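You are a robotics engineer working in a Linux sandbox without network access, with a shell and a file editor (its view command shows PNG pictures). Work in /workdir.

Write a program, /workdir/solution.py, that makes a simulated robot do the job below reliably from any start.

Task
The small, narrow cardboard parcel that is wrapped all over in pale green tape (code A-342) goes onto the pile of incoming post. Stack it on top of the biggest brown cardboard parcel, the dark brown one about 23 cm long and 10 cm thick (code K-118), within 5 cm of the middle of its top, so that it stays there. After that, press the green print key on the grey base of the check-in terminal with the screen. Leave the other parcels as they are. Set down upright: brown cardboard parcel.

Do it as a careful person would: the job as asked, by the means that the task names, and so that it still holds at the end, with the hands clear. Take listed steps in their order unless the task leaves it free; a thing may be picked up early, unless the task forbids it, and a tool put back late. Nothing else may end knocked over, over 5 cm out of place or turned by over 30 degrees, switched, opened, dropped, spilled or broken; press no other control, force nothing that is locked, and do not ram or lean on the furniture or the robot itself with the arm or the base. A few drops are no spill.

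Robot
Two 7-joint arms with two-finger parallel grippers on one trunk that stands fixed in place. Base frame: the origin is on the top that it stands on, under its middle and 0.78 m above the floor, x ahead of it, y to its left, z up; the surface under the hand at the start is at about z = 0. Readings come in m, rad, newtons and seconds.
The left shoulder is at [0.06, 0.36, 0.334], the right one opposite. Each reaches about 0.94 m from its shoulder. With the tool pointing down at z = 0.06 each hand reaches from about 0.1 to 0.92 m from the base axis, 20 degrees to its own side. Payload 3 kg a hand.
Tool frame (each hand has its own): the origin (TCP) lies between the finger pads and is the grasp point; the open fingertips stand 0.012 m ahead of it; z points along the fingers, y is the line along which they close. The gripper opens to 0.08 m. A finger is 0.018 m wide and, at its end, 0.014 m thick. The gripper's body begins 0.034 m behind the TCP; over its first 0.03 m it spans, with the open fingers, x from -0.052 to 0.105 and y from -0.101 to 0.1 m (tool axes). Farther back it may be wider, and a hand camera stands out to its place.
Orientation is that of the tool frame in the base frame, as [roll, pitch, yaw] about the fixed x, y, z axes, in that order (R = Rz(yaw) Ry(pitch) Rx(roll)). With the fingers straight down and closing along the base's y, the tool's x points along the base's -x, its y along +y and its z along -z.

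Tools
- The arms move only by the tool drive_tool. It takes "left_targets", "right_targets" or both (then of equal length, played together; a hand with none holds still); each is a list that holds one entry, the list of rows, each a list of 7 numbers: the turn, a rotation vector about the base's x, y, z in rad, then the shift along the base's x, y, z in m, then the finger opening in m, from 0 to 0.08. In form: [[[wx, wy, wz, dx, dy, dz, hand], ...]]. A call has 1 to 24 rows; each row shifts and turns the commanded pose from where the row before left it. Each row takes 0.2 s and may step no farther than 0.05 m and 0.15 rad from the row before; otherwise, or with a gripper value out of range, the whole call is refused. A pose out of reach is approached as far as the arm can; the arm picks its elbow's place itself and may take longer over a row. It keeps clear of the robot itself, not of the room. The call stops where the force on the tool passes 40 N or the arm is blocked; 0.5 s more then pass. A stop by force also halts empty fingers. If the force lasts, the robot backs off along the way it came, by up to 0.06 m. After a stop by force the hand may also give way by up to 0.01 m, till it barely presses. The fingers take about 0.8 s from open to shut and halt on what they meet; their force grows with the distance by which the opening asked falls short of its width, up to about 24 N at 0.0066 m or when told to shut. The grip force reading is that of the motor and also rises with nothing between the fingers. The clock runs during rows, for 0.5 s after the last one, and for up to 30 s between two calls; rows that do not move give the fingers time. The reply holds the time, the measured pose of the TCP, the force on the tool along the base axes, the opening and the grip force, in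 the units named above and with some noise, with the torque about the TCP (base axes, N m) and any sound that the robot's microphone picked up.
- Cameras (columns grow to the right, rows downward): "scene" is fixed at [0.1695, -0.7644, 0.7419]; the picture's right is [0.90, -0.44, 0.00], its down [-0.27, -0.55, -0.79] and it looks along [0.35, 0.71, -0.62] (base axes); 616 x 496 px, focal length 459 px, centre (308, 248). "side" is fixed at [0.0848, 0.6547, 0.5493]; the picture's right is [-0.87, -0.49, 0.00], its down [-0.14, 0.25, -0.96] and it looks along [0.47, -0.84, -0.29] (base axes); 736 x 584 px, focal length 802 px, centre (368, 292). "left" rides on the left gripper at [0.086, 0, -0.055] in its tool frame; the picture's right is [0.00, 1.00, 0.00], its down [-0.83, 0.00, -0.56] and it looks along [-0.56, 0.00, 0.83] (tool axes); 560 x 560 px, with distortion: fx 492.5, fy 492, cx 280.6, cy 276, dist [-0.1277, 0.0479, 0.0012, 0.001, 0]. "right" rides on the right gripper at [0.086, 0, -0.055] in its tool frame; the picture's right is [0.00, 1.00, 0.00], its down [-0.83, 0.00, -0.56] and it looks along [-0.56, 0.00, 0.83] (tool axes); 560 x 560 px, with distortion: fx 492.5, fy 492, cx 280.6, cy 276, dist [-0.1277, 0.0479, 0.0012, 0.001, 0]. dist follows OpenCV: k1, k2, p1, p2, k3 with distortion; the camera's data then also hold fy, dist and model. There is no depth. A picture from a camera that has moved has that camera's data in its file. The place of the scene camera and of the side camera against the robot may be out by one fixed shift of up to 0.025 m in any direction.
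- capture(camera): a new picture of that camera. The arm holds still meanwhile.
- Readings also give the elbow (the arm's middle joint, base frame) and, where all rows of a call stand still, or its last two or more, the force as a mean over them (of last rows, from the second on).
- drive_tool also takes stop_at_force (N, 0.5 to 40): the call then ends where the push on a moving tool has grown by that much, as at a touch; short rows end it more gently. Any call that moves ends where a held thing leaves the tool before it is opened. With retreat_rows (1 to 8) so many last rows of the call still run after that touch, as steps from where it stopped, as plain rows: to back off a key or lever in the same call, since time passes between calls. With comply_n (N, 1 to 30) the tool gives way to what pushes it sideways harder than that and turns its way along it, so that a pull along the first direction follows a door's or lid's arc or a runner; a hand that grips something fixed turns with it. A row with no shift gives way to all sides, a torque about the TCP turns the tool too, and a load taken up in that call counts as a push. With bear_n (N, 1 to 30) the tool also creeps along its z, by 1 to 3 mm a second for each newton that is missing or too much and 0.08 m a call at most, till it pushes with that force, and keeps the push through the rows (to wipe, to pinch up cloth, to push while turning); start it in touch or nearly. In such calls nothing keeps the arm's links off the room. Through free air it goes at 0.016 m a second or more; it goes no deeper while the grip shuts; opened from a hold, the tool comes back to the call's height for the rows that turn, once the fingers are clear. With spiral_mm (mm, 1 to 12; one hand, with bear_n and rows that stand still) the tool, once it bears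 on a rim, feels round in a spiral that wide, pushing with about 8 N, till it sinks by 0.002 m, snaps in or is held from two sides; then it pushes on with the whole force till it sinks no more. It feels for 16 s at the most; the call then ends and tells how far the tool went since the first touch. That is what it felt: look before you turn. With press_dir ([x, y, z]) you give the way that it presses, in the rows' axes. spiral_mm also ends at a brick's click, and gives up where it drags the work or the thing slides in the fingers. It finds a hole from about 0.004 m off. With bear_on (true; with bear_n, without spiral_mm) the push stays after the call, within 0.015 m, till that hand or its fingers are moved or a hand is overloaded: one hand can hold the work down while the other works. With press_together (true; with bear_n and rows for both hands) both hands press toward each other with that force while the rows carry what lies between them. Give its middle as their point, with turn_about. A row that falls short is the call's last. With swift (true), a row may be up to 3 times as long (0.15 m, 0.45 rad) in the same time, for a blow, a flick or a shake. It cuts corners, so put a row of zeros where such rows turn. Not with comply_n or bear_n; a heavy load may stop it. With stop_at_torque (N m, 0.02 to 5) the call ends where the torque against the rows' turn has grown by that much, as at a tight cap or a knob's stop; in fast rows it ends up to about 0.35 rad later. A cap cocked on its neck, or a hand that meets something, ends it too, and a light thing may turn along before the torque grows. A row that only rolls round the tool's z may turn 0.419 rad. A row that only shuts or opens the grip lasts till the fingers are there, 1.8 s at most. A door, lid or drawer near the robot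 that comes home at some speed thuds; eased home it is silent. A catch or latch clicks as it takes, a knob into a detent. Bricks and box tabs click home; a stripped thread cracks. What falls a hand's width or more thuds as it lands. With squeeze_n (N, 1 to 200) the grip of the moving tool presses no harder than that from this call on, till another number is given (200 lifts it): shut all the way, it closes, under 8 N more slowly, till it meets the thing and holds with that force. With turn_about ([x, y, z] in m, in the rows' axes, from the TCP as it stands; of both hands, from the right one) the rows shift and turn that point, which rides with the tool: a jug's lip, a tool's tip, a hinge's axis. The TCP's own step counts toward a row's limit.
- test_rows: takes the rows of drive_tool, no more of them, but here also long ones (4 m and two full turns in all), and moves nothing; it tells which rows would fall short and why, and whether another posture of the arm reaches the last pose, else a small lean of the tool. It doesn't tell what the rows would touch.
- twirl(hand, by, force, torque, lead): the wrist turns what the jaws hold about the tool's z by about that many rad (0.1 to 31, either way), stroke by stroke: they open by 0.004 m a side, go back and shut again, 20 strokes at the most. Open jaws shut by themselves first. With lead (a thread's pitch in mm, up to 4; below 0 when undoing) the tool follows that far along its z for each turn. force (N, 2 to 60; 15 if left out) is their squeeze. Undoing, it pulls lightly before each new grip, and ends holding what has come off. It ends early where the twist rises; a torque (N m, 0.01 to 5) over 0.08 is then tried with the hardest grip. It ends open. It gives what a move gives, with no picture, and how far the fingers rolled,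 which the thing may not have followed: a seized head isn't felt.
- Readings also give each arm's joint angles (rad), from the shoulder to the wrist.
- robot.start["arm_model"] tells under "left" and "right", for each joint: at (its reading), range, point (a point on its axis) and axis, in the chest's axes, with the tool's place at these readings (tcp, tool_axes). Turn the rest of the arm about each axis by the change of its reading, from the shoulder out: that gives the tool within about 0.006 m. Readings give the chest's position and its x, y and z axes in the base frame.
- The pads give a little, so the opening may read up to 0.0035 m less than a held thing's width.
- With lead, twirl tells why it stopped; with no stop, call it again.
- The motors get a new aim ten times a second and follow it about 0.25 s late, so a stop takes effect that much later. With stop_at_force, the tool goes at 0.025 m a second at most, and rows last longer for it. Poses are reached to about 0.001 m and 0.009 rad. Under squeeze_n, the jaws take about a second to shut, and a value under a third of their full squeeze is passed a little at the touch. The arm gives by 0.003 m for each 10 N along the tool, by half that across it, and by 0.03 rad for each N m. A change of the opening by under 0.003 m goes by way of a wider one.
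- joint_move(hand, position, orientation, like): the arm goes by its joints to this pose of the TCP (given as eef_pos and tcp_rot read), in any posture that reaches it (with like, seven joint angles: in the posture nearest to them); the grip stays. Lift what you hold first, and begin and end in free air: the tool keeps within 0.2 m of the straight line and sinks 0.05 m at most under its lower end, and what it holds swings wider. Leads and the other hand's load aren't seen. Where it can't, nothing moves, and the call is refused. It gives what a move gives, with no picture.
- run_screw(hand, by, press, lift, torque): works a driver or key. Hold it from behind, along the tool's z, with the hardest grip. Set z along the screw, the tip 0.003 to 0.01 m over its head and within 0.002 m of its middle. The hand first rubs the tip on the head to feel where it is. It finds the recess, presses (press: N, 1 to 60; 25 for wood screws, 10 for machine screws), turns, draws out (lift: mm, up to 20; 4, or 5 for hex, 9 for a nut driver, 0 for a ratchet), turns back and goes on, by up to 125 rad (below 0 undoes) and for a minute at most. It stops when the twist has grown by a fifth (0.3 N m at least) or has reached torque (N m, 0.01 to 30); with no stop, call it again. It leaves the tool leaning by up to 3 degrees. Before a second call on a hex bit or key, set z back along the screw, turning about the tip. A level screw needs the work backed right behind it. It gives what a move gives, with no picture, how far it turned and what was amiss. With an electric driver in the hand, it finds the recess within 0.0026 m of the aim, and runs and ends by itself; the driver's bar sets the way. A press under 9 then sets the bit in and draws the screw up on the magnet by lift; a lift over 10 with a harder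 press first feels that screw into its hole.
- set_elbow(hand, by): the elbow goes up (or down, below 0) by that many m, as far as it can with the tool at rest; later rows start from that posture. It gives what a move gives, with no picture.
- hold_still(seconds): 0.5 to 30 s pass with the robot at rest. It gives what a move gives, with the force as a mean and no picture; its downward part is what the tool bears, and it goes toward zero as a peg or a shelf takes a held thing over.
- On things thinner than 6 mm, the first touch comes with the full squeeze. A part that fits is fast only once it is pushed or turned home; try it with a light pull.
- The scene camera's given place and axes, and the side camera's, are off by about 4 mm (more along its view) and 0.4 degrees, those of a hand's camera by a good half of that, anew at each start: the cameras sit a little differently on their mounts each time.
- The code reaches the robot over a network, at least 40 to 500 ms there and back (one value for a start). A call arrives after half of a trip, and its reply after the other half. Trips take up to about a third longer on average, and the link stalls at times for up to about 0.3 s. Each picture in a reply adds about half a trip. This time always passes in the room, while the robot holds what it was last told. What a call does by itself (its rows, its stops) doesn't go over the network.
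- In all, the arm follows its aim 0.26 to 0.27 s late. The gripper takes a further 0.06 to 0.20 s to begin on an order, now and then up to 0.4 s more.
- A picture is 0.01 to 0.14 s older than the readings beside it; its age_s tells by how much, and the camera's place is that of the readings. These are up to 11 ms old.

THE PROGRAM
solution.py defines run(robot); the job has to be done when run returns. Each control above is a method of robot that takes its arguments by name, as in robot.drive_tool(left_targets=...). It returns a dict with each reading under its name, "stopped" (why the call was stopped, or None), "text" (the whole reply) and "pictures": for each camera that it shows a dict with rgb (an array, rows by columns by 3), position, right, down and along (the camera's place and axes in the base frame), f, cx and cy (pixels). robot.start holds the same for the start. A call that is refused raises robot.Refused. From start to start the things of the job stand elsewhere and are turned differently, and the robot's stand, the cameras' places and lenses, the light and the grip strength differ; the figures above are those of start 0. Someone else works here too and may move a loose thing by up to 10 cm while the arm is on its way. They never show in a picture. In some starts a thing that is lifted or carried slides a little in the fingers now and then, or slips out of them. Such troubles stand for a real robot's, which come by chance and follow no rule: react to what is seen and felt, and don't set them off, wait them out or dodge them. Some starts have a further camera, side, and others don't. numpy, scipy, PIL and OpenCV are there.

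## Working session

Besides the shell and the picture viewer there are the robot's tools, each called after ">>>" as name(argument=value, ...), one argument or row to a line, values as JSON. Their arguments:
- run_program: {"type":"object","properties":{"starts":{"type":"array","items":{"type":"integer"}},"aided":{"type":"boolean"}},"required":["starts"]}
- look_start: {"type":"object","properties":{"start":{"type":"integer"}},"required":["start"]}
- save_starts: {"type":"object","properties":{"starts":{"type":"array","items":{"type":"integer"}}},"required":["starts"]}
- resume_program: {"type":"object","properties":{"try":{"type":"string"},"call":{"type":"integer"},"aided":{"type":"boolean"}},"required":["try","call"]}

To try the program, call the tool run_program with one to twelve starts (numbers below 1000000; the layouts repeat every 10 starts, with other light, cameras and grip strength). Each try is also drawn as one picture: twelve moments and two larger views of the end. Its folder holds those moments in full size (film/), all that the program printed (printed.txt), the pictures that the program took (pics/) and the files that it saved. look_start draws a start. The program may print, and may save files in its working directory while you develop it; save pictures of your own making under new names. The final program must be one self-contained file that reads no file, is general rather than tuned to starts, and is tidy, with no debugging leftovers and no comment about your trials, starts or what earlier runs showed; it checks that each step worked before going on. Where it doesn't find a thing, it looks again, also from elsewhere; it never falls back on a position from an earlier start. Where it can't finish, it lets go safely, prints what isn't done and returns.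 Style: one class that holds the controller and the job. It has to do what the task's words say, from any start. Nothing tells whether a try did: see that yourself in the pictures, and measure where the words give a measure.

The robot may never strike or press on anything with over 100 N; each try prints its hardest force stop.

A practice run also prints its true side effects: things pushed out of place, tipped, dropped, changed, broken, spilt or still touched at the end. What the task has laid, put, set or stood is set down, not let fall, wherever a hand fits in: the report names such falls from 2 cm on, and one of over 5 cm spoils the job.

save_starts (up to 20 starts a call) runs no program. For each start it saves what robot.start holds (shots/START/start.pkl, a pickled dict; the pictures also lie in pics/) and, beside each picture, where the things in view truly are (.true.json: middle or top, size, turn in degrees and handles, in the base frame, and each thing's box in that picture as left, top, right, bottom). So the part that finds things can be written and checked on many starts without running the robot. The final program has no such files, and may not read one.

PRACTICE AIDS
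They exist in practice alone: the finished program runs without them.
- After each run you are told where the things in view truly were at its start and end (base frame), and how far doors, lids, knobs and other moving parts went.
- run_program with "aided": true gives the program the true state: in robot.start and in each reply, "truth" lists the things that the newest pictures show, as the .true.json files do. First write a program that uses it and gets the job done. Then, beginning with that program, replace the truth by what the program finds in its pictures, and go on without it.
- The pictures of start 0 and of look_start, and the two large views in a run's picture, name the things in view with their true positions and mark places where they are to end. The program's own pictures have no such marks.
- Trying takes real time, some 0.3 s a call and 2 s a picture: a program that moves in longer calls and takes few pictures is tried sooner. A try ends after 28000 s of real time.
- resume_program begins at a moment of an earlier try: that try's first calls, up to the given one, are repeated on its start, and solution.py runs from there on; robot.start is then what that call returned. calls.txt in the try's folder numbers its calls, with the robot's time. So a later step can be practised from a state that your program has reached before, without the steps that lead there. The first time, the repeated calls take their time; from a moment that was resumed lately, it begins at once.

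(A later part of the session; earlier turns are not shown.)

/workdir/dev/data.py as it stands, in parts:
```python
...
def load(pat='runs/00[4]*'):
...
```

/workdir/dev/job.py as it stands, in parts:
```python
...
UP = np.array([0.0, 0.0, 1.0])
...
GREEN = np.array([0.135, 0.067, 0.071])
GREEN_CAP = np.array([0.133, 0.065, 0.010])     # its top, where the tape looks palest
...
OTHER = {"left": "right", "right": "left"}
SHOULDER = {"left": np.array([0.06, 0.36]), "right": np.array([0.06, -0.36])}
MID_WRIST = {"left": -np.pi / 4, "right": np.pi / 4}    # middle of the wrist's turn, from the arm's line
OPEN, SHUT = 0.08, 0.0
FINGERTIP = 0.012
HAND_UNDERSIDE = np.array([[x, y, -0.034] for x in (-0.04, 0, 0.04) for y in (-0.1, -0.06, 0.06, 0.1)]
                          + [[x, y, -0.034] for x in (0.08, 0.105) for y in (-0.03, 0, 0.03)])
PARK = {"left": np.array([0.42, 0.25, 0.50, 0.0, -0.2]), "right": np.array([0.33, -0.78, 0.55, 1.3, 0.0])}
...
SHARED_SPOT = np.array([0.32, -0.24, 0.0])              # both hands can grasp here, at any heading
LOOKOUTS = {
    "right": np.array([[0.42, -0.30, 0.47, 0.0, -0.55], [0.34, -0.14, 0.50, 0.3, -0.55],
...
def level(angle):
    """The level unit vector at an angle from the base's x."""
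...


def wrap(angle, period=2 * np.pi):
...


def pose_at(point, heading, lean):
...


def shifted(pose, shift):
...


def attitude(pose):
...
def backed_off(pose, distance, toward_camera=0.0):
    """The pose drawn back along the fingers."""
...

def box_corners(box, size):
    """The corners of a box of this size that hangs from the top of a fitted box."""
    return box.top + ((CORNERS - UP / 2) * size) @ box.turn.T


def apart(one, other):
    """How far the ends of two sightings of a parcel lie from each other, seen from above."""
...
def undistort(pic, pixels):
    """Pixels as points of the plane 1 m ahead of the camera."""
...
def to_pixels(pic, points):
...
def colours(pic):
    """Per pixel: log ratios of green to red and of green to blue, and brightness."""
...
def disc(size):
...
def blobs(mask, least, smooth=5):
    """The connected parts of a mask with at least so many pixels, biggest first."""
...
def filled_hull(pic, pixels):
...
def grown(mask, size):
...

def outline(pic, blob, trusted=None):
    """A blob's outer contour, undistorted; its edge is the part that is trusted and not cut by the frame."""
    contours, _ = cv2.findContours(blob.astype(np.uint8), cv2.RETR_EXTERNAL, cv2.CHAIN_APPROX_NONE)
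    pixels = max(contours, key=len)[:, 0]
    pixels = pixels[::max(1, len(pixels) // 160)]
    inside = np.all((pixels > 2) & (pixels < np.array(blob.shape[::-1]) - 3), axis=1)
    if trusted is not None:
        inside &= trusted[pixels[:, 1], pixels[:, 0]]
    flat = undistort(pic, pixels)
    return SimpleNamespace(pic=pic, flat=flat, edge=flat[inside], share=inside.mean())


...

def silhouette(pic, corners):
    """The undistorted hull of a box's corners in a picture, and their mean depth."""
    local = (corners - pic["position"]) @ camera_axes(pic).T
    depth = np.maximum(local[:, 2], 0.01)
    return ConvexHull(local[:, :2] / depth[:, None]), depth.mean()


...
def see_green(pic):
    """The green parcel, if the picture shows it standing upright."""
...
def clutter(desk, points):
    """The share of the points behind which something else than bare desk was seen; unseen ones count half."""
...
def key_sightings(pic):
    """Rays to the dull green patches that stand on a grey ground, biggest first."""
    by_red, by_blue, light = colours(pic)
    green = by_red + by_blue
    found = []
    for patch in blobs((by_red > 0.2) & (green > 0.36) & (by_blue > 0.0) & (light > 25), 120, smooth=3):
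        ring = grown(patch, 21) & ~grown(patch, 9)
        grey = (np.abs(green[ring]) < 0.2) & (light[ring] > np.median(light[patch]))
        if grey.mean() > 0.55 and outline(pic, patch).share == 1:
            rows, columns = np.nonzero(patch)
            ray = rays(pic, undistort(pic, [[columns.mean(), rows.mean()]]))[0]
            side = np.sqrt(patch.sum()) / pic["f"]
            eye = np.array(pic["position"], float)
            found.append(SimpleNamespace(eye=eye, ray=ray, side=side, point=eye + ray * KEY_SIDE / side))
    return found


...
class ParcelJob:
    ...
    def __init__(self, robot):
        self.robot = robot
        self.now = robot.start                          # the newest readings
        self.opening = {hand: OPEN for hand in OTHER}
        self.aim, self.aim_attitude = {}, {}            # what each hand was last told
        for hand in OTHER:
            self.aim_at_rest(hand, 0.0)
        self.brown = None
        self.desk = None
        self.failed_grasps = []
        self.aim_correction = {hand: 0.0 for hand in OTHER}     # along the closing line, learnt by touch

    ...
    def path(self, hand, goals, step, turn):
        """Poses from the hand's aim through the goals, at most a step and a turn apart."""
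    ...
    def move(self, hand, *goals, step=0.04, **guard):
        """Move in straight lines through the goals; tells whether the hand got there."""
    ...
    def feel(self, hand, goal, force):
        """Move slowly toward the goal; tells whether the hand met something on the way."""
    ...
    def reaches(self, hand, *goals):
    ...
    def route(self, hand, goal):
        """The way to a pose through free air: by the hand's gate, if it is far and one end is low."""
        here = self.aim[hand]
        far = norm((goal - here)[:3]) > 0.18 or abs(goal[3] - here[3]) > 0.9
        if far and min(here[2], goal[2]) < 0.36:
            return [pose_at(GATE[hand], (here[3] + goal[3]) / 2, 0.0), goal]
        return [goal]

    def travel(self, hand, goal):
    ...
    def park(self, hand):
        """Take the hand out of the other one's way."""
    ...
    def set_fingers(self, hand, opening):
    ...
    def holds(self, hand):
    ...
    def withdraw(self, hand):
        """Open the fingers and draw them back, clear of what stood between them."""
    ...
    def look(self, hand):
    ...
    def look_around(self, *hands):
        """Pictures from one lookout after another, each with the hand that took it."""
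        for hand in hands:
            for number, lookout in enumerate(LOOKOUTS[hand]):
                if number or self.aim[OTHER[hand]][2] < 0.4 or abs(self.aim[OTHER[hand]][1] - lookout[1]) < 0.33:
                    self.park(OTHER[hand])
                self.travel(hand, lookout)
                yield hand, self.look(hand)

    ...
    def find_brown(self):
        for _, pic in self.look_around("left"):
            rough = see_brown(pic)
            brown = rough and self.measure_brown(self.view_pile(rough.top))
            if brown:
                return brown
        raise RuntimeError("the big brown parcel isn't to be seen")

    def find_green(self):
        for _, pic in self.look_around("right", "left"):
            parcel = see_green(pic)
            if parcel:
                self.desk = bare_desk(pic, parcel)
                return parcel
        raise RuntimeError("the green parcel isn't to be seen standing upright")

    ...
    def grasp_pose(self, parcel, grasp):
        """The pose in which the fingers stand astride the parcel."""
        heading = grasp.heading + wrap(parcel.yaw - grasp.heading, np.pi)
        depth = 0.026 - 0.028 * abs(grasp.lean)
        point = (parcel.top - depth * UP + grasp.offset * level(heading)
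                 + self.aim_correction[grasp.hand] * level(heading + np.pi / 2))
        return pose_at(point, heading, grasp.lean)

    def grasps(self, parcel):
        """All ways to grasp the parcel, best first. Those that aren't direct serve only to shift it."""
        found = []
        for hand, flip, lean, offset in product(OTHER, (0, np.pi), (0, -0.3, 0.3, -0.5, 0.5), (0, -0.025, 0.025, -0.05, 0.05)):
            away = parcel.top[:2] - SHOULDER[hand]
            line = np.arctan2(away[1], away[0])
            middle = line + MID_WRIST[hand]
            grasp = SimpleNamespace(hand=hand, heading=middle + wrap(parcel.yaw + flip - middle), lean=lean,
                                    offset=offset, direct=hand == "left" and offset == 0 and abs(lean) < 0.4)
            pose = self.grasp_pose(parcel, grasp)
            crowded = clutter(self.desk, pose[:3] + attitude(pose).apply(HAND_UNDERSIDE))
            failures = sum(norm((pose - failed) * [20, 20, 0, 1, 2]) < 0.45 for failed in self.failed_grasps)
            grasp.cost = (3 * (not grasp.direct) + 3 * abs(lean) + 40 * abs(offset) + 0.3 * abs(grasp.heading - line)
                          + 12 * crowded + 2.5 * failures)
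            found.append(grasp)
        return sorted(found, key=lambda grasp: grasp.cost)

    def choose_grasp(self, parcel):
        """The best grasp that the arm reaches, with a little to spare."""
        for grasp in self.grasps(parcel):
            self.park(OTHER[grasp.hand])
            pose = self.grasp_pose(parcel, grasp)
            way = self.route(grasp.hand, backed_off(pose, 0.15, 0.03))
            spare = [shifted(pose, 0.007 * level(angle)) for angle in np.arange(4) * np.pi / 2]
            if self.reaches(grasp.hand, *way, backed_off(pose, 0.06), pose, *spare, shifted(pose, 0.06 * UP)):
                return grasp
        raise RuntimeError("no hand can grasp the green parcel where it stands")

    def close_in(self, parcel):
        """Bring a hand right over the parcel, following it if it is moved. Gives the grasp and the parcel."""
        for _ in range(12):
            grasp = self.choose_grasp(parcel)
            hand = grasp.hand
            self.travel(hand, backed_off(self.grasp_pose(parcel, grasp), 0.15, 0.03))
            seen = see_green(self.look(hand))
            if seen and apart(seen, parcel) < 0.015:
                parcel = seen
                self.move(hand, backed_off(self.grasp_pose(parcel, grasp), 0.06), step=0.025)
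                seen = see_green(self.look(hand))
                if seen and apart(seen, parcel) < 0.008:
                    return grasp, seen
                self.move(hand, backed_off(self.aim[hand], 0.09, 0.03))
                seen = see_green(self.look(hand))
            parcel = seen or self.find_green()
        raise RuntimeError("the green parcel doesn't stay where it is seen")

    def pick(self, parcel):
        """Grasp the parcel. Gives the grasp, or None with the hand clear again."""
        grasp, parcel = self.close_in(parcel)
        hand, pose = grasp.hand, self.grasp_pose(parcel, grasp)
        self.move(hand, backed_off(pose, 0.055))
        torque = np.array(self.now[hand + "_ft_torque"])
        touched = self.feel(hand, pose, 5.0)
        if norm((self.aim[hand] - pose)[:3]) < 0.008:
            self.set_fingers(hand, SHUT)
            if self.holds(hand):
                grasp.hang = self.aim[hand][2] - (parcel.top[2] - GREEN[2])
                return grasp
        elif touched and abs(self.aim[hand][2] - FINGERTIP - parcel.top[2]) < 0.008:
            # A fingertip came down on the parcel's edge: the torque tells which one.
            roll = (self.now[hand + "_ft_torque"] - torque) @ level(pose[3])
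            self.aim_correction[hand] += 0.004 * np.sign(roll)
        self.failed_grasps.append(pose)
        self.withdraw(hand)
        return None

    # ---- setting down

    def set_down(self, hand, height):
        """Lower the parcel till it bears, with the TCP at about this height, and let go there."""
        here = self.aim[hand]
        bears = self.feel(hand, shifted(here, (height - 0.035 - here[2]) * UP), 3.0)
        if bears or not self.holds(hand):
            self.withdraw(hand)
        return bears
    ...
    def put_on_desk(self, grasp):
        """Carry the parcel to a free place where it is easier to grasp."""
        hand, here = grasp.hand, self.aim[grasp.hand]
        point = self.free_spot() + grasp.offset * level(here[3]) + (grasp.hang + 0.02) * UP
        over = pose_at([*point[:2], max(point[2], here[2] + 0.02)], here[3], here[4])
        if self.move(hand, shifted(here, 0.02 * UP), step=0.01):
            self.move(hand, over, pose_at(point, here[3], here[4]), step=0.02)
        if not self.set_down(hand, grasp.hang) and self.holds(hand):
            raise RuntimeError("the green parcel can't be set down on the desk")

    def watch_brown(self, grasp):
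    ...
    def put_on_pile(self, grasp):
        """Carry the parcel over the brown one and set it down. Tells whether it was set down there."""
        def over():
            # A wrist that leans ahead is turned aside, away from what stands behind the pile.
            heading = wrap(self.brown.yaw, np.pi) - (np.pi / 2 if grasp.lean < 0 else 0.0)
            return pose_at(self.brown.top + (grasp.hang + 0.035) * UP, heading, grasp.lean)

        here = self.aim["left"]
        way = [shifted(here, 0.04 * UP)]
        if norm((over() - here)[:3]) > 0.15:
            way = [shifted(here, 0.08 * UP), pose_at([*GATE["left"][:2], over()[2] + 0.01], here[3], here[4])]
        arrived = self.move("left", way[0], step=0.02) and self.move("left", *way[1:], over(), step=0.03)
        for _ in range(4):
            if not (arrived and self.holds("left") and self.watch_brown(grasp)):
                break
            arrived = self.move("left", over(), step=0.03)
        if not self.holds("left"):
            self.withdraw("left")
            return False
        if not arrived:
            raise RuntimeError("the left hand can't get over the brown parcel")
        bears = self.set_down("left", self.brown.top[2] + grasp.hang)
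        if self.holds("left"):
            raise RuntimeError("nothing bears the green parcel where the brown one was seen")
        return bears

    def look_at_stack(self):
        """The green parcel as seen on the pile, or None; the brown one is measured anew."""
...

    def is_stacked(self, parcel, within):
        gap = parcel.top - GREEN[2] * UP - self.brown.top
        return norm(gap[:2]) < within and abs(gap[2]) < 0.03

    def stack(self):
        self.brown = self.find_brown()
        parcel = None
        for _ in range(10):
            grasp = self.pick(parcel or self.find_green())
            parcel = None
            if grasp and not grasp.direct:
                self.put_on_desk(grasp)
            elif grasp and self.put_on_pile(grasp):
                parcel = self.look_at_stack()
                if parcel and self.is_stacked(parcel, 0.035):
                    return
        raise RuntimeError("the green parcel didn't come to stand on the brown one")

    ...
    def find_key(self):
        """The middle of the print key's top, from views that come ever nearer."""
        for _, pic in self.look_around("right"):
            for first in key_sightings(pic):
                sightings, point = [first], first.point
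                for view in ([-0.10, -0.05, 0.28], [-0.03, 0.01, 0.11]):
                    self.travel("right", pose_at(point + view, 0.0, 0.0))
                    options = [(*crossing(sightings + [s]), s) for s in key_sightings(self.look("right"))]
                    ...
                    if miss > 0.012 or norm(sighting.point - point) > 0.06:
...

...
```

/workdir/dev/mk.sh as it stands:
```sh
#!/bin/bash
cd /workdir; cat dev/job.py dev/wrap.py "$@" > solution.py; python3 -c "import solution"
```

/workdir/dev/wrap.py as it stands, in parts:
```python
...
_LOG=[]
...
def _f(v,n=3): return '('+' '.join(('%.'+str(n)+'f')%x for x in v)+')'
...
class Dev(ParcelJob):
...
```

View /workdir/dev/v.png

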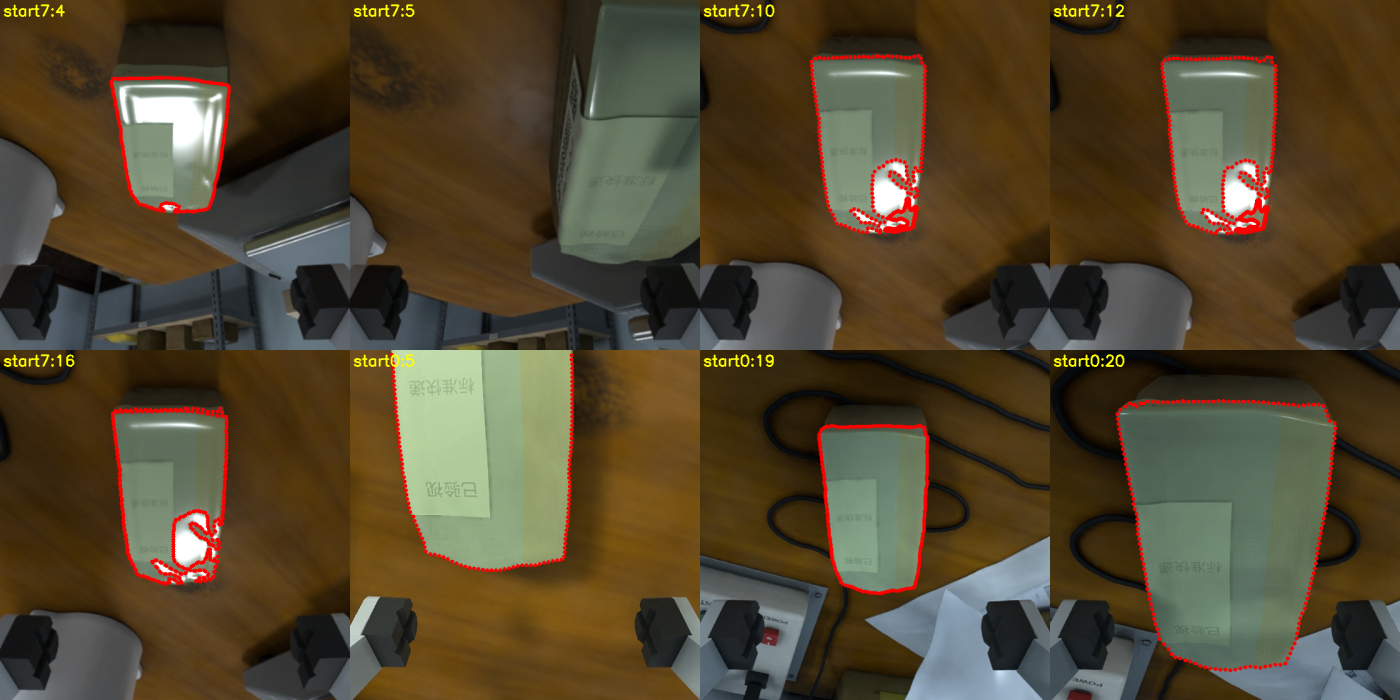

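```bash
cd /workdir && python3 - <<'E'
s=open('dev/job.py').read()
def rep(a,b):
    global s
    assert s.count(a)==1,(s.count(a),a); s=s.replace(a,b)
a=s.index('def outline(pic'); b=s.index('def silhouette')
s=s[:a]+'''def outline(pic, blob, hidden=None):
    """A blob's hull, undistorted. Its edge is the part that runs along the blob, in plain view."""
    hull = filled_hull(pic, cv2.findNonZero(blob.astype(np.uint8)))
    contours, _ = cv2.findContours(hull.astype(np.uint8), cv2.RETR_EXTERNAL, cv2.CHAIN_APPROX_NONE)
    pixels = contours[0][::max(1, len(contours[0]) // 160), 0]
    trusted = grown(blob, 11) if hidden is None else grown(blob, 11) & ~grown(hidden, 5)
    real = trusted[pixels[:, 1], pixels[:, 0]] & np.all((pixels > 2) & (pixels < np.array(blob.shape[::-1]) - 3), axis=1)
    flat = undistort(pic, pixels)
    return SimpleNamespace(pic=pic, flat=flat, edge=flat[real], share=real.mean())


def green_outlines(pic):
    """Outlines of the patches that have the colour of the pale green tape; glare may cut through them."""
    by_red, by_blue, light = colours(pic)
    green = by_red + by_blue
    found = []
    for core in blobs((by_red > 0.05) & (by_red < 0.32) & (by_blue > 0.06) & (green > 0.25)
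                      & (green < 0.5) & (light > 45), 400)[:3]:
        usual = np.median(light[core])
        tape = (by_red > np.median(by_red[core]) - 0.14) & (green > 0.19) & (by_blue > 0.03) & (light > 0.55 * usual)
        glare = grown(light > 245, 31) & (light > usual)
        joined = next((part for part in blobs(tape | glare, 400) if (part & core).any()), core)
        parts = blobs(tape & joined, 200, smooth=3)
        if parts:
            found.append(outline(pic, np.any(parts, axis=0)))
    return [shape for shape in found if shape.share > 0.5]


def brown_outlines(pic, corners=None):
    """Outlines of the patches of dark brown cardboard, biggest first; a box at these corners hides some."""
    by_red, by_blue, light = colours(pic)
    warmth = (by_blue - by_red) / 2
    card = (warmth > 0.06) & (warmth < 0.42) & (by_red + by_blue > 0.1) & (by_red < 0.08) & (light < 100)
    card = cv2.morphologyEx(card.astype(np.uint8), cv2.MORPH_CLOSE, disc(5)) > 0
    hidden = np.zeros_like(card) if corners is None else filled_hull(pic, to_pixels(pic, corners))
    parts = [part & ~hidden for part in blobs(card, 3000, smooth=7)[:3]]
    found = [outline(pic, part, hidden) for part in parts if part.sum() > 3000]
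    return [shape for shape in found if shape.share > 0.45]


'''+s[b:]
rep("outline(pic, patch).share == 1","outline(pic, patch).share > 0.95")
rep('''        for hand, flip, lean, offset in product(OTHER, (0, np.pi), (0, -0.3, 0.3, -0.5, 0.5), (0, -0.025, 0.025, -0.05, 0.05)):
            away = parcel.top[:2] - SHOULDER[hand]
            line = np.arctan2(away[1], away[0])
            middle = line + MID_WRIST[hand]
            grasp = SimpleNamespace(hand=hand, heading=middle + wrap(parcel.yaw + flip - middle), lean=lean,
                                    offset=offset, direct=hand == "left" and offset == 0 and abs(lean) < 0.4)
''','''        for hand, flip, (lean, offset) in product(OTHER, (0, np.pi), GRASP_STYLES):
            heading, strain = wrist_turn(hand, parcel.top, parcel.yaw + flip)
            grasp = SimpleNamespace(hand=hand, heading=heading, lean=lean, offset=offset,
                                    direct=hand == "left" and offset == 0 and abs(lean) < 0.4)
''')
rep("0.3 * abs(grasp.heading - line)","0.3 * strain")
rep('''def box_corners(box''','''def wrist_turn(hand, point, heading):
    """The heading as the hand's wrist can take it at a point, and how far that is from the arm's line."""
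    away = point[:2] - SHOULDER[hand]
    line = np.arctan2(away[1], away[0])
    turn = MID_WRIST[hand] + wrap(heading - line - MID_WRIST[hand])
    return line + turn, abs(turn)


def box_corners(box''')
rep('''LOOKOUTS = {''','''# A grasp's lean, and how far from the parcel's middle it is; the last ones come in low over an end.
GRASP_STYLES = [*product((0.0, -0.3, 0.3, -0.5, 0.5), (0.0, -0.025, 0.025, -0.05, 0.05)), (-0.75, 0.05), (-1.0, 0.05)]
LOOKOUTS = {''')
rep("depth = 0.026 - 0.028 * abs(grasp.lean)","depth = 0.026 - 0.028 * min(abs(grasp.lean), 0.45)")
rep('''                return grasp
        raise RuntimeError("no hand can grasp the green parcel where it stands")
''','''                return grasp
        return None

    def pushes(self, parcel):
        """Ways to push the parcel along its length with shut fingers at its end, best first."""
        found = []
        for hand, end, side, lean in product(OTHER, (0, np.pi), (np.pi / 2, -np.pi / 2), (0.0, 0.3, -0.3, 0.5, -0.5)):
            way = level(parcel.yaw + end)
            heading, strain = wrist_turn(hand, parcel.top, parcel.yaw + side)
            start = pose_at(parcel.top - (GREEN[0] / 2 + 0.03) * way - (0.024 - 0.03 * abs(lean)) * UP, heading, lean)
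            front = parcel.top - GREEN[2] * UP + (GREEN[0] / 2 + PUSH) * way + np.outer([-0.03, 0, 0.03], np.cross(UP, way))
            if clutter(self.desk, front) < 0.6:
                cost = (100 * norm(front[1] - SHARED_SPOT) + 3 * abs(lean) + 0.3 * strain
                        + 12 * clutter(self.desk, start[:3] + attitude(start).apply(HAND_UNDERSIDE)))
                found.append(SimpleNamespace(hand=hand, start=start, end=shifted(start, (PUSH + 0.015) * way), cost=cost))
        return sorted(found, key=lambda push: push.cost)

    def push_clear(self, parcel):
        """Push the parcel a little way out of a corner where no hand can grasp it."""
        for push in self.pushes(parcel):
            hand, above = push.hand, backed_off(push.start, 0.06)
            self.park(OTHER[hand])
            if self.reaches(hand, *self.route(hand, backed_off(above, 0.06)), above, push.start, push.end):
                self.travel(hand, backed_off(above, 0.06))
                self.set_fingers(hand, SHUT)
                if self.move(hand, above) and not self.feel(hand, push.start, 4.0):
                    self.feel(hand, push.end, 6.0)
                    self.move(hand, shifted(self.aim[hand], 0.1 * (push.start - push.end)[:3]))
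                self.withdraw(hand)
                return
        raise RuntimeError("no hand can get at the green parcel where it stands")
''')
rep('''FINGERTIP = 0.012
''','''FINGERTIP = 0.012
PUSH = 0.06                                             # how far one push moves the parcel
''')
a=s.index('    def close_in(self'); b=s.index('    # ---- setting down')
s=s[:a]+'''    def close_in(self, parcel, grasp):
        """Bring the hand right over the parcel. Gives the parcel as seen from there, or None if it has moved."""
        hand = grasp.hand
        self.travel(hand, backed_off(self.grasp_pose(parcel, grasp), 0.15, 0.03))
        from_above = see_green(self.look(hand))
        if not from_above:
            self.failed_grasps.append(self.grasp_pose(parcel, grasp))
        if not from_above or apart(from_above, parcel) > 0.015:
            return None
        self.move(hand, backed_off(self.grasp_pose(from_above, grasp), 0.06), step=0.025)
        from_near = see_green(self.look(hand))
        if from_near and apart(from_near, from_above) < 0.008:
            return from_near
        self.move(hand, backed_off(self.aim[hand], 0.12, 0.03))
        return None

    def pick(self, parcel, grasp):
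        """Grasp the parcel. Tells whether it is held; if not, the hand is clear of it."""
        parcel = self.close_in(parcel, grasp)
        if not parcel:
            return False
        hand, pose = grasp.hand, self.grasp_pose(parcel, grasp)
        self.move(hand, backed_off(pose, 0.055))
        touched = self.feel(hand, pose, 5.0)
        if norm((self.aim[hand] - pose)[:3]) < 0.008:
            self.set_fingers(hand, SHUT)
            if self.holds(hand):
                grasp.hang = self.aim[hand][2] - (parcel.top[2] - GREEN[2])
                return True
        elif touched and abs(self.aim[hand][2] - FINGERTIP - parcel.top[2]) < 0.008:
            # A fingertip came down on the parcel's edge: aim to one side next, then to the other.
            self.side_aim[hand] = -0.004 if self.side_aim[hand] > 0 else 0.004
        self.failed_grasps.append(pose)
        self.withdraw(hand)
        return False

'''+s[b:]
rep("        self.aim_correction = {hand: 0.0 for hand in OTHER}     # along the closing line, learnt by touch","        self.side_aim = {hand: 0.0 for hand in OTHER}   # a correction along the fingers' closing line")
rep("self.aim_correction[grasp.hand]","self.side_aim[grasp.hand]")
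rep('''    def find_green(self):
        for _, pic in self.look_around("right", "left"):
''','''    def find_green(self, hand=None):
        """The green parcel, seen by the hand that was at work on it or else from the lookouts."""
        parcel = hand and see_green(self.look(hand))
        if parcel:
            return parcel
        for pic in self.look_around("right", "left"):
''')
rep("for _, pic in self.look_around(\"left\")","for pic in self.look_around(\"left\")")
rep("for _, pic in self.look_around(\"right\")","for pic in self.look_around(\"right\")")
rep("yield hand, self.look(hand)","yield self.look(hand)")
rep("Pictures from one lookout after another, each with the hand that took it.","Pictures from one lookout after another.")
rep('''        parcel = None
        for _ in range(10):
            grasp = self.pick(parcel or self.find_green())
            parcel = None
            if grasp and not grasp.direct:
                self.put_on_desk(grasp)
            elif grasp and self.put_on_pile(grasp):
                parcel = self.look_at_stack()
                if parcel and self.is_stacked(parcel, 0.035):
                    return
''','''        hand = None
        for _ in range(30):
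            parcel = self.find_green(hand)
            if parcel.top[2] > self.brown.top[2]:
                parcel = self.look_at_stack() or parcel
                if self.is_stacked(parcel):
                    return
            grasp = self.choose_grasp(parcel)
            hand = grasp and grasp.hand
            if not grasp:
                self.push_clear(parcel)
            elif self.pick(parcel, grasp):
                if grasp.direct:
                    self.put_on_pile(grasp)
                else:
                    self.put_on_desk(grasp)
''')
rep('''    def is_stacked(self, parcel, within):
        gap = parcel.top - GREEN[2] * UP - self.brown.top
        return norm(gap[:2]) < within and''','''    def is_stacked(self, parcel):
        gap = parcel.top - GREEN[2] * UP - self.brown.top
        return norm(gap[:2]) < 0.03 and''')
rep('''        if not self.holds("left"):
            self.withdraw("left")
            return False
        if not arrived:
            raise RuntimeError("the left hand can't get over the brown parcel")
        bears = self.set_down("left", self.brown.top[2] + grasp.hang)
        if self.holds("left"):
            raise RuntimeError("nothing bears the green parcel where the brown one was seen")
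        return bears
''','''        if not arrived and self.holds("left"):
            raise RuntimeError("the left hand can't get over the brown parcel")
        self.set_down("left", self.brown.top[2] + grasp.hang)
''')
rep(" Tells whether it was set down there.","")
rep('''        here = self.aim[hand]
        bears = self.feel(hand, shifted(here, (height - 0.035 - here[2]) * UP), 3.0)
        if bears or not self.holds(hand):
            self.withdraw(hand)
        return bears
''','''        here = self.aim[hand]
        if self.holds(hand) and not self.feel(hand, shifted(here, (height - 0.035 - here[2]) * UP), 3.0) and self.holds(hand):
            raise RuntimeError("nothing bears the green parcel where it was to be set down")
        self.withdraw(hand)
''')
rep('''        if not self.set_down(hand, grasp.hang) and self.holds(hand):
            raise RuntimeError("the green parcel can't be set down on the desk")
''','''        self.set_down(hand, grasp.hang)
''')
open('dev/job.py','w').write(s)
E
dev/mk.sh; cat > dev/tg.py <<'E'
# offline check of see_green on all logged pictures
import sys; sys.path.insert(0,'dev'); sys.path.insert(0,'.')
from data import *; from job import *
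E=[]
for s in load(sys.argv[1]):
    if s['tag'] in('close_in','find_green','hover','close') or (s['tag'] in('look_around','survey') and s['cam']=='right' and s['g'] and s['g']['centre'][2]<.1):
        if not s['g']: continue
        b=see_green(s['pic']); g=s['g']
        if not b: print('NONE',s['run'],s['i'],s['tag']); continue
        h=np.radians(g['yaw']+90); d=b.top-g['centre']-UP*.0355; e=[1e3*d@level(h),1e3*d@level(h+np.pi/2),1e3*d[2],np.degrees(wrap(b.yaw-h,np.pi)),b.misfit*1e3,b.filled]
        if s['tag'] in('close_in','hover','close'): E.append(e)
        if abs(e[1])>4 or abs(e[0])>9 or abs(e[3])>2 or e[4]>2.2: print(s['run'],s['i'],s['tag'],np.round(e,1))
E=np.array(E); print(len(E),'mean',E.mean(0).round(2),'sd',E.std(0).round(2),'max',abs(E).max(0).round(1))
E
python3 dev/tg.py 'runs/0[01][049]*'
```

```text
004_start6 3 hover [ 9.3 -1.5 -0.6  0.2  0.8  1. ]
NONE 004_start7 4 close
004_start7 5 hover [ 8.2  4.2 -0.1 -0.3  0.7  1. ]
004_start7 6 hover [ 8.3  4.4 -0.1 -0.3  0.8  1. ]
004_start7 7 close [ 8.6  4.3 -0.1 -0.2  0.8  1. ]
004_start7 9 survey [ 8.6  4.3 -0.2 -0.2  0.9  1. ]
NONE 004_start8 4 close
NONE 010_start0 5 close_in
NONE 010_start7 5 close_in
66 mean [-0.8  -0.55 -0.61  0.53  0.82  0.97] sd [3.44 1.54 0.71 0.39 0.09 0.05] max [9.3 4.4 4.3 1.3 1.2 1. ]
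```

```bash
cd /workdir && cat > dev/cover.py <<'E'

def run(robot):
    import time
    _LOG.clear(); j=Dev(robot); j.park('left'); p0=j.find_green(); j.park('right'); _LOG.clear()
    rng=np.random.default_rng(int(abs(robot.start['left_eef_pos'][0])*1e4)); out=[]; n=0; t0=time.time()
    pic=j.desk.pic
    while n<16:
        c=np.array([rng.uniform(.15,.27),rng.uniform(-.47,-.22),.071]); yaw=rng.uniform(-np.pi/2,np.pi/2)
        P=np.array([c+a*.0675*level(yaw)+b*.0335*level(yaw+np.pi/2) for a in np.linspace(-1,1,9) for b in(-1,0,1)])
        if norm(P[:,:2]-[.06,-.36],axis=1).min()<.09 or P[:,1].min()<-.51: continue
        n+=1
        p=SimpleNamespace(top=c,yaw=yaw,turn=Rotation.from_euler('z',yaw).as_matrix(),size=GREEN_CAP)
        g=j.choose_grasp(p); s='%s %4.0f '%(_f(c[:2]),np.degrees(yaw))
        if g: s+='grasp %s head %.1f lean %.2f off %.3f cost %.1f tests %d'%(g.hand,g.heading,g.lean,g.offset,g.cost,j.ntest)
        else:
            s+='NO GRASP; '; ps=j.pushes(p)
            for i,u in enumerate(ps):
                ab=backed_off(u.start,.06)
                if j.reaches(u.hand,*j.route(u.hand,backed_off(ab,.06)),ab,u.start,u.end): s+='push %s %s -> %s #%d'%(u.hand,_f(u.start,2),_f(u.end[:2],2),i); break
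            else: s+='NO PUSH of %d'%len(ps)
        out.append(s); open('cover.txt','w').write('\n'.join(out)+'\n')
    print('took',time.time()-t0)
E
dev/mk.sh dev/cover.py
```

```text
(no output)
```

>>> run_program(
  starts=[4,6,7],
  aided=true,
)

```text
start 4: the program ran to its end; ended at 25 s after 95 calls; force stops 0; side effects: none; picture: runs/011_start4/film.png
truly, at the start (base frame, m): cardboard parcel middle [0.34, -0.271, 0.036], turned -141.0 degrees; cardboard parcel middle [0.607, 0.227, 0.196], turned -105.0 degrees; print key middle [0.532, -0.145, 0.049], slid to -0.0 (shut 0.0, open 0.003); large padded mailer middle [0.584, 0.254, 0.122], turned -95.0 degrees; padded mailer middle [0.609, 0.222, 0.118], turned -95.0 degrees; mode dial middle [0.548, -0.262, 0.054], turned to -40.0 degrees (shut -40.0, open 40.0); undo key middle [0.532, -0.192, 0.049], slid to -0.0 (shut 0.0, open 0.003)
truly, at the end (base frame, m): cardboard parcel middle [0.34, -0.271, 0.036], turned -141.0 degrees; cardboard parcel middle [0.607, 0.227, 0.196], turned -105.0 degrees; print key middle [0.532, -0.145, 0.049], slid to -0.0 (shut 0.0, open 0.003); large padded mailer middle [0.584, 0.254, 0.122], turned -95.0 degrees; padded mailer middle [0.609, 0.222, 0.118], turned -95.0 degrees; dark mailing bag middle [0.52, 0.306, 0.087], turned -74.0 degrees
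truly, parts that move: print key slides from 0 (shut) to 3 (open) mm: -0 at the start, -0 to -0 on the way, -0 at the end; mode dial turns from -40 (shut) to 40 (open) degrees: -40 at the start, -40 to -40 on the way, -40 at the end; undo key slides from 0 (shut) to 3 (open) mm: -0 at the start, -0 to -0 on the way, -0 at the end
took 99.21750903129578

start 6: the program ran to its end; ended at 40 s after 275 calls; force stops 0; side effects: none; picture: runs/011_start6/film.png
truly, at the start (base frame, m): cardboard parcel middle [0.324, -0.219, 0.036], turned 9.0 degrees; cardboard parcel middle [0.607, 0.227, 0.196], turned -105.0 degrees; print key middle [0.532, -0.145, 0.049], slid to -0.0 (shut 0.0, open 0.003); large padded mailer middle [0.584, 0.254, 0.122], turned -95.0 degrees; padded mailer middle [0.609, 0.222, 0.118], turned -95.0 degrees; dark mailing bag middle [0.52, 0.306, 0.087], turned -74.0 degrees; parcel terminal plug middle [0.77, -0.38, 0.16], turned -90.0 degrees; mode dial middle [0.548, -0.262, 0.054], turned to -40.0 degrees (shut -40.0, open 40.0)
truly, at the end (base frame, m): cardboard parcel middle [0.324, -0.219, 0.036], turned 9.0 degrees; cardboard parcel middle [0.607, 0.227, 0.196], turned -105.0 degrees; print key middle [0.532, -0.145, 0.049], slid to -0.0 (shut 0.0, open 0.003); large padded mailer middle [0.584, 0.254, 0.122], turned -95.0 degrees; padded mailer middle [0.609, 0.222, 0.118], turned -95.0 degrees; dark mailing bag middle [0.52, 0.306, 0.087], turned -74.0 degrees
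truly, parts that move: print key slides from 0 (shut) to 3 (open) mm: -0 at the start, -0 to -0 on the way, -0 at the end; mode dial turns from -40 (shut) to 40 (open) degrees: -40 at the start, -40 to -40 on the way, -40 at the end; undo key slides from 0 (shut) to 3 (open) mm: -0 at the start, -0 to -0 on the way, -0 at the end
took 313.73020458221436

start 7: the program ran to its end; ended at 45 s after 496 calls; force stops 0; side effects: none; picture: runs/011_start7/film.png
truly, at the start (base frame, m): cardboard parcel middle [0.285, -0.417, 0.036], turned 138.0 degrees; cardboard parcel middle [0.607, 0.227, 0.196], turned -105.0 degrees; print key middle [0.532, -0.145, 0.049], slid to -0.0 (shut 0.0, open 0.003); large padded mailer middle [0.584, 0.254, 0.122], turned -95.0 degrees; mode dial middle [0.548, -0.262, 0.054], turned to -40.0 degrees (shut -40.0, open 40.0)
truly, at the end (base frame, m): cardboard parcel middle [0.285, -0.417, 0.036], turned 138.0 degrees; cardboard parcel middle [0.607, 0.227, 0.196], turned -105.0 degrees; print key middle [0.532, -0.145, 0.049], slid to -0.0 (shut 0.0, open 0.003); large padded mailer middle [0.584, 0.254, 0.122], turned -95.0 degrees; padded mailer middle [0.609, 0.222, 0.118], turned -95.0 degrees; dark mailing bag middle [0.52, 0.306, 0.087], turned -74.0 degrees
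truly, parts that move: print key slides from 0 (shut) to 3 (open) mm: -0 at the start, -0 to -0 on the way, -0 at the end; mode dial turns from -40 (shut) to 40 (open) degrees: -40 at the start, -40 to -40 on the way, -40 at the end; undo key slides from 0 (shut) to 3 (open) mm: -0 at the start, -0 to -0 on the way, -0 at the end
took 558.849508523941
```

```bash
cd /workdir; cat runs/011*/cover.txt | sort
```

```text
(0.158 -0.255)  -12 grasp left head -3.4 lean 0.30 off -0.050 cost 7.2 tests 20
(0.167 -0.233)   -5 grasp left head -3.2 lean 0.00 off -0.050 cost 5.6 tests 11
(0.172 -0.305)  -68 NO GRASP; NO PUSH of 40
(0.174 -0.279)  -46 NO GRASP; push left (0.11 -0.21 0.06 -2.37 0.50) -> (0.16 -0.26) #3
(0.186 -0.224)   26 grasp left head -2.7 lean 0.00 off 0.000 cost 0.7 tests 1
(0.198 -0.271)   17 grasp left head -2.8 lean 0.00 off 0.000 cost 0.4 tests 1
(0.198 -0.355)  -87 NO GRASP; push left (0.19 -0.26 0.06 -3.10 0.50) -> (0.20 -0.33) #22
(0.200 -0.353)   65 grasp left head -2.0 lean 0.30 off -0.050 cost 6.4 tests 17
(0.202 -0.275)   83 grasp left head -1.7 lean 0.00 off -0.025 cost 5.1 tests 7
(0.202 -0.374)   54 grasp left head -2.2 lean 0.50 off -0.050 cost 6.7 tests 21
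(0.203 -0.247)  -60 grasp left head -1.0 lean 0.30 off -0.050 cost 8.3 tests 84
(0.211 -0.275)  -89 grasp left head -1.6 lean 0.30 off -0.025 cost 6.0 tests 18
(0.214 -0.451)    2 grasp right head 0.0 lean -0.50 off 0.000 cost 8.3 tests 25
(0.216 -0.274)  -85 grasp left head -1.5 lean 0.30 off -0.025 cost 5.9 tests 21
(0.217 -0.259)   79 grasp left head -1.8 lean 0.00 off 0.000 cost 0.8 tests 1
(0.217 -0.359)  -67 grasp right head 2.0 lean 0.50 off -0.050 cost 7.1 tests 38
(0.217 -0.440)   41 grasp left head -2.4 lean 0.30 off -0.025 cost 6.5 tests 11
(0.222 -0.288)  -85 grasp left head -1.5 lean 0.00 off -0.050 cost 5.7 tests 17
(0.222 -0.403)   14 grasp left head -2.9 lean 0.30 off 0.000 cost 2.0 tests 4
(0.224 -0.396)  -16 grasp left head -3.4 lean 0.00 off -0.025 cost 5.3 tests 14
(0.228 -0.225)  -22 grasp left head -0.4 lean 0.00 off 0.000 cost 0.6 tests 1
(0.228 -0.316)   47 grasp left head -2.3 lean 0.00 off 0.000 cost 0.3 tests 1
(0.231 -0.420)   56 grasp left head -2.2 lean 0.00 off -0.050 cost 5.9 tests 15
(0.231 -0.433)  -11 grasp right head -0.2 lean -0.50 off 0.000 cost 6.6 tests 28
(0.232 -0.397)  -45 grasp right head 2.4 lean 0.50 off 0.000 cost 5.3 tests 14
(0.234 -0.230)   68 grasp left head -2.0 lean 0.00 off 0.000 cost 0.2 tests 1
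(0.235 -0.412)  -18 grasp right head 2.8 lean 0.50 off 0.000 cost 6.8 tests 27
(0.235 -0.465)   -3 grasp right head -0.0 lean -0.30 off 0.000 cost 6.7 tests 8
(0.240 -0.222)    7 grasp left head 0.1 lean 0.00 off 0.000 cost 0.4 tests 1
(0.241 -0.221)   39 grasp left head -2.5 lean 0.00 off 0.000 cost 0.4 tests 1
(0.241 -0.225)   24 grasp left head -2.7 lean 0.00 off 0.000 cost 0.4 tests 1
(0.242 -0.293)   30 grasp left head -2.6 lean 0.00 off 0.000 cost 0.4 tests 1
(0.246 -0.339)  -47 grasp left head -0.8 lean 0.00 off 0.000 cost 0.8 tests 1
(0.246 -0.431)   63 grasp left head -2.0 lean 0.00 off -0.050 cost 5.2 tests 10
(0.248 -0.268)  -34 grasp left head -0.6 lean 0.00 off 0.000 cost 0.2 tests 1
(0.250 -0.349)  -77 grasp left head -1.3 lean 0.00 off 0.050 cost 5.7 tests 17
(0.250 -0.355)  -56 grasp left head -1.0 lean 0.00 off 0.000 cost 0.8 tests 1
(0.252 -0.226)   54 grasp left head -2.2 lean 0.00 off 0.000 cost 0.3 tests 1
(0.257 -0.228)   75 grasp left head -1.8 lean 0.00 off 0.000 cost 0.2 tests 1
(0.257 -0.340)   36 grasp left head -2.5 lean 0.00 off 0.000 cost 0.4 tests 1
(0.257 -0.410)  -39 grasp left head -3.8 lean 0.00 off 0.025 cost 4.8 tests 11
(0.258 -0.275)   -6 grasp left head -0.1 lean 0.00 off 0.000 cost 0.4 tests 1
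(0.259 -0.222)    5 grasp left head 0.1 lean 0.00 off 0.000 cost 0.4 tests 1
(0.262 -0.311)   15 grasp left head -2.9 lean 0.00 off 0.000 cost 0.5 tests 1
(0.263 -0.292)   86 grasp left head -1.6 lean 0.00 off 0.000 cost 0.1 tests 1
(0.263 -0.399)   23 grasp left head -2.7 lean 0.00 off 0.000 cost 0.4 tests 1
(0.267 -0.284)   25 grasp left head -2.7 lean 0.00 off 0.000 cost 0.4 tests 1
(0.267 -0.419)   50 grasp left head -2.3 lean 0.30 off 0.000 cost 1.9 tests 3
```

```bash
cd /workdir && cat > dev/cover2.py <<'E'

def run(robot):
    _LOG.clear(); j=Dev(robot); j.park('left'); p0=j.find_green(); j.park('right'); _LOG.clear(); out=[]
    def why(hand,*goals):
        rows=j.rows(hand,j.path(hand,goals,1.0,.8),.9)
        return '%d rows: '%len(rows)+robot.test_rows(**{hand+'_targets':[rows]})['text'][:330].replace('\n',' ')
    for x,y,yaw in((.206,-.298,-76),(.198,-.355,-87)):
        c=np.array([x,y,.071]); yaw=np.radians(yaw); p=SimpleNamespace(top=c,yaw=yaw,turn=Rotation.from_euler('z',yaw).as_matrix(),size=GREEN_CAP)
        out.append('== %s'%c)
        for g in j.grasps(p):
            if g.lean<-.6 and g.hand=='left' and np.sin(g.heading)>0:
                pose=j.grasp_pose(p,g); out.append('grasp %s %s '%(g.hand,_f(pose,2))+why(g.hand,*j.route(g.hand,backed_off(pose,.15,.03)),backed_off(pose,.06),pose))
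        for u in j.pushes(p):
            if u.end[1]>u.start[1] and abs(u.start[4])>.4 and np.cos(u.start[3])*u.start[4]<0:
                ab=backed_off(u.start,.06); out.append('push %s %s '%(u.hand,_f(u.start,2))+why(u.hand,*j.route(u.hand,backed_off(ab,.06)),ab,u.start,u.end))
    open('cover.txt','w').write('\n'.join(out)+'\n')
E
dev/mk.sh dev/cover2.py
```

```text
(no output)
```

>>> run_program(
  starts=[7],
  aided=true,
)

```text
start 7: the program ran to its end; ended at 8 s after 16 calls; force stops 0; side effects: none; picture: runs/012_start7/film.png
truly, at the start (base frame, m): cardboard parcel middle [0.285, -0.417, 0.036], turned 138.0 degrees; cardboard parcel middle [0.607, 0.227, 0.196], turned -105.0 degrees; print key middle [0.532, -0.145, 0.049], slid to -0.0 (shut 0.0, open 0.003); large padded mailer middle [0.584, 0.254, 0.122], turned -95.0 degrees; mode dial middle [0.548, -0.262, 0.054], turned to -40.0 degrees (shut -40.0, open 40.0)
truly, at the end (base frame, m): cardboard parcel middle [0.285, -0.417, 0.036], turned 138.0 degrees; cardboard parcel middle [0.607, 0.227, 0.196], turned -105.0 degrees; print key middle [0.532, -0.145, 0.049], slid to -0.0 (shut 0.0, open 0.003); large padded mailer middle [0.584, 0.254, 0.122], turned -95.0 degrees; padded mailer middle [0.609, 0.222, 0.118], turned -95.0 degrees; dark mailing bag middle [0.52, 0.306, 0.087], turned -74.0 degrees
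truly, parts that move: print key slides from 0 (shut) to 3 (open) mm: -0 at the start, -0 to -0 on the way, -0 at the end; mode dial turns from -40 (shut) to 40 (open) degrees: -40 at the start, -40 to -40 on the way, -40 at the end; undo key slides from 0 (shut) to 3 (open) mm: -0 at the start, -0 to -0 on the way, -0 at the end
```

```bash
cd /workdir && cat runs/012*/cover.txt
```

```text
== [ 0.206 -0.298  0.071]
grasp left (0.19 -0.25 0.06 -4.47 -0.75) 8 rows: every row is in reach
grasp left (0.19 -0.25 0.06 -4.47 -1.00) 9 rows: left hand would fall short: row 9 (row 9: joint 5 at its end (1 is at the shoulder); short by 0.024 m and 0.0 rad; another posture of the arm reaches the last pose)
push left (0.23 -0.39 0.06 -2.90 0.50) 7 rows: every row is in reach
push right (0.23 -0.39 0.06 3.39 0.50) 7 rows: right hand would fall short: row 6, 7 (row 6: the arm would meet the robot's body; short by 0.018 m and 0.0 rad; no clear posture reaches the last pose from here; it does with the tool turned by [0.209, -0.14, -0.087] rad about the base axes)
push right (0.23 -0.39 0.06 0.24 -0.50) 5 rows: right hand would fall short: row 5 (row 5: the arm would meet the robot's body; short by 0.019 m and 0.0 rad; no clear posture reaches the last pose from here; it does with the tool turned by [-0.209, 0.14, 0.087] rad about the base axes)
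push left (0.23 -0.39 0.06 0.24 -0.50) 5 rows: left hand would fall short: row 5 (row 5: the arm would meet the robot's body; short by 0.043 m and 0.0 rad; no clear posture reaches the last pose from here; it does with the tool turned by [-0.209, 0.14, 0.087] rad about the base axes)
== [ 0.198 -0.355  0.071]
grasp left (0.20 -0.31 0.06 -4.66 -0.75) 9 rows: left hand would fall short: row 9 (row 9: the arm would meet the robot's body; short by 0.049 m and 0.0 rad; no clear posture reaches the last pose from here)
grasp left (0.20 -0.31 0.06 -4.66 -1.00) 9 rows: left hand would fall short: row 9 (row 9: the arm would meet the robot's body; short by 0.036 m and 0.0 rad; no clear posture reaches the last pose from here)
push left (0.20 -0.45 0.06 -3.09 0.50) 8 rows: left hand would fall short: row 5, 6, 7 (row 5: the arm is stretched; short by 0.052 m and 0.175 rad; another posture of the arm reaches the last pose)
push right (0.20 -0.45 0.06 3.19 0.50) 7 rows: right hand would fall short: row 6, 7 (row 6: the arm would meet the robot's body; short by 0.034 m and 0.0 rad; another posture of the arm reaches the last pose)
push right (0.20 -0.45 0.06 0.05 -0.50) 5 rows: right hand would fall short: row 5 (row 5: the arm would meet the robot's body; short by 0.041 m and 0.0 rad; no clear posture reaches the last pose from here; it does with the tool turned by [-0.175, 0.175, 0.087] rad about the base axes)
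push left (0.20 -0.45 0.06 0.05 -0.50) 5 rows: left hand would fall short: row 2, 3, 4, 5 (row 2: the arm is stretched; short by 0.072 m and 0.07 rad; no clear posture reaches the last pose from here; it does with the tool turned by [-0.175, 0.175, 0.087] rad about the base axes)
```

```bash
cd /workdir && cat > dev/force.py <<'E'

_cg=Dev.choose_grasp; _gr=Dev.grasps
def _choose(s,p):
    s.n=getattr(s,'n',0)+1
    if s.n==1: return None
    return _cg(s,p)
def _grasps(s,p):
    G=_gr(s,p)
    if s.n==2: G=[g for g in G if g.lean==-.75]+G
    if s.n==3: G=[g for g in G if g.lean==-1.0]+G
    if s.n==4: G=[g for g in G if g.lean==.5 and g.offset==.05]+G
    if s.n==5: G=[g for g in G if g.lean==-.3 and g.direct]+G
    return G
Dev.choose_grasp=_choose; Dev.grasps=_grasps
E
dev/mk.sh dev/force.py
```

```text
(no output)
```

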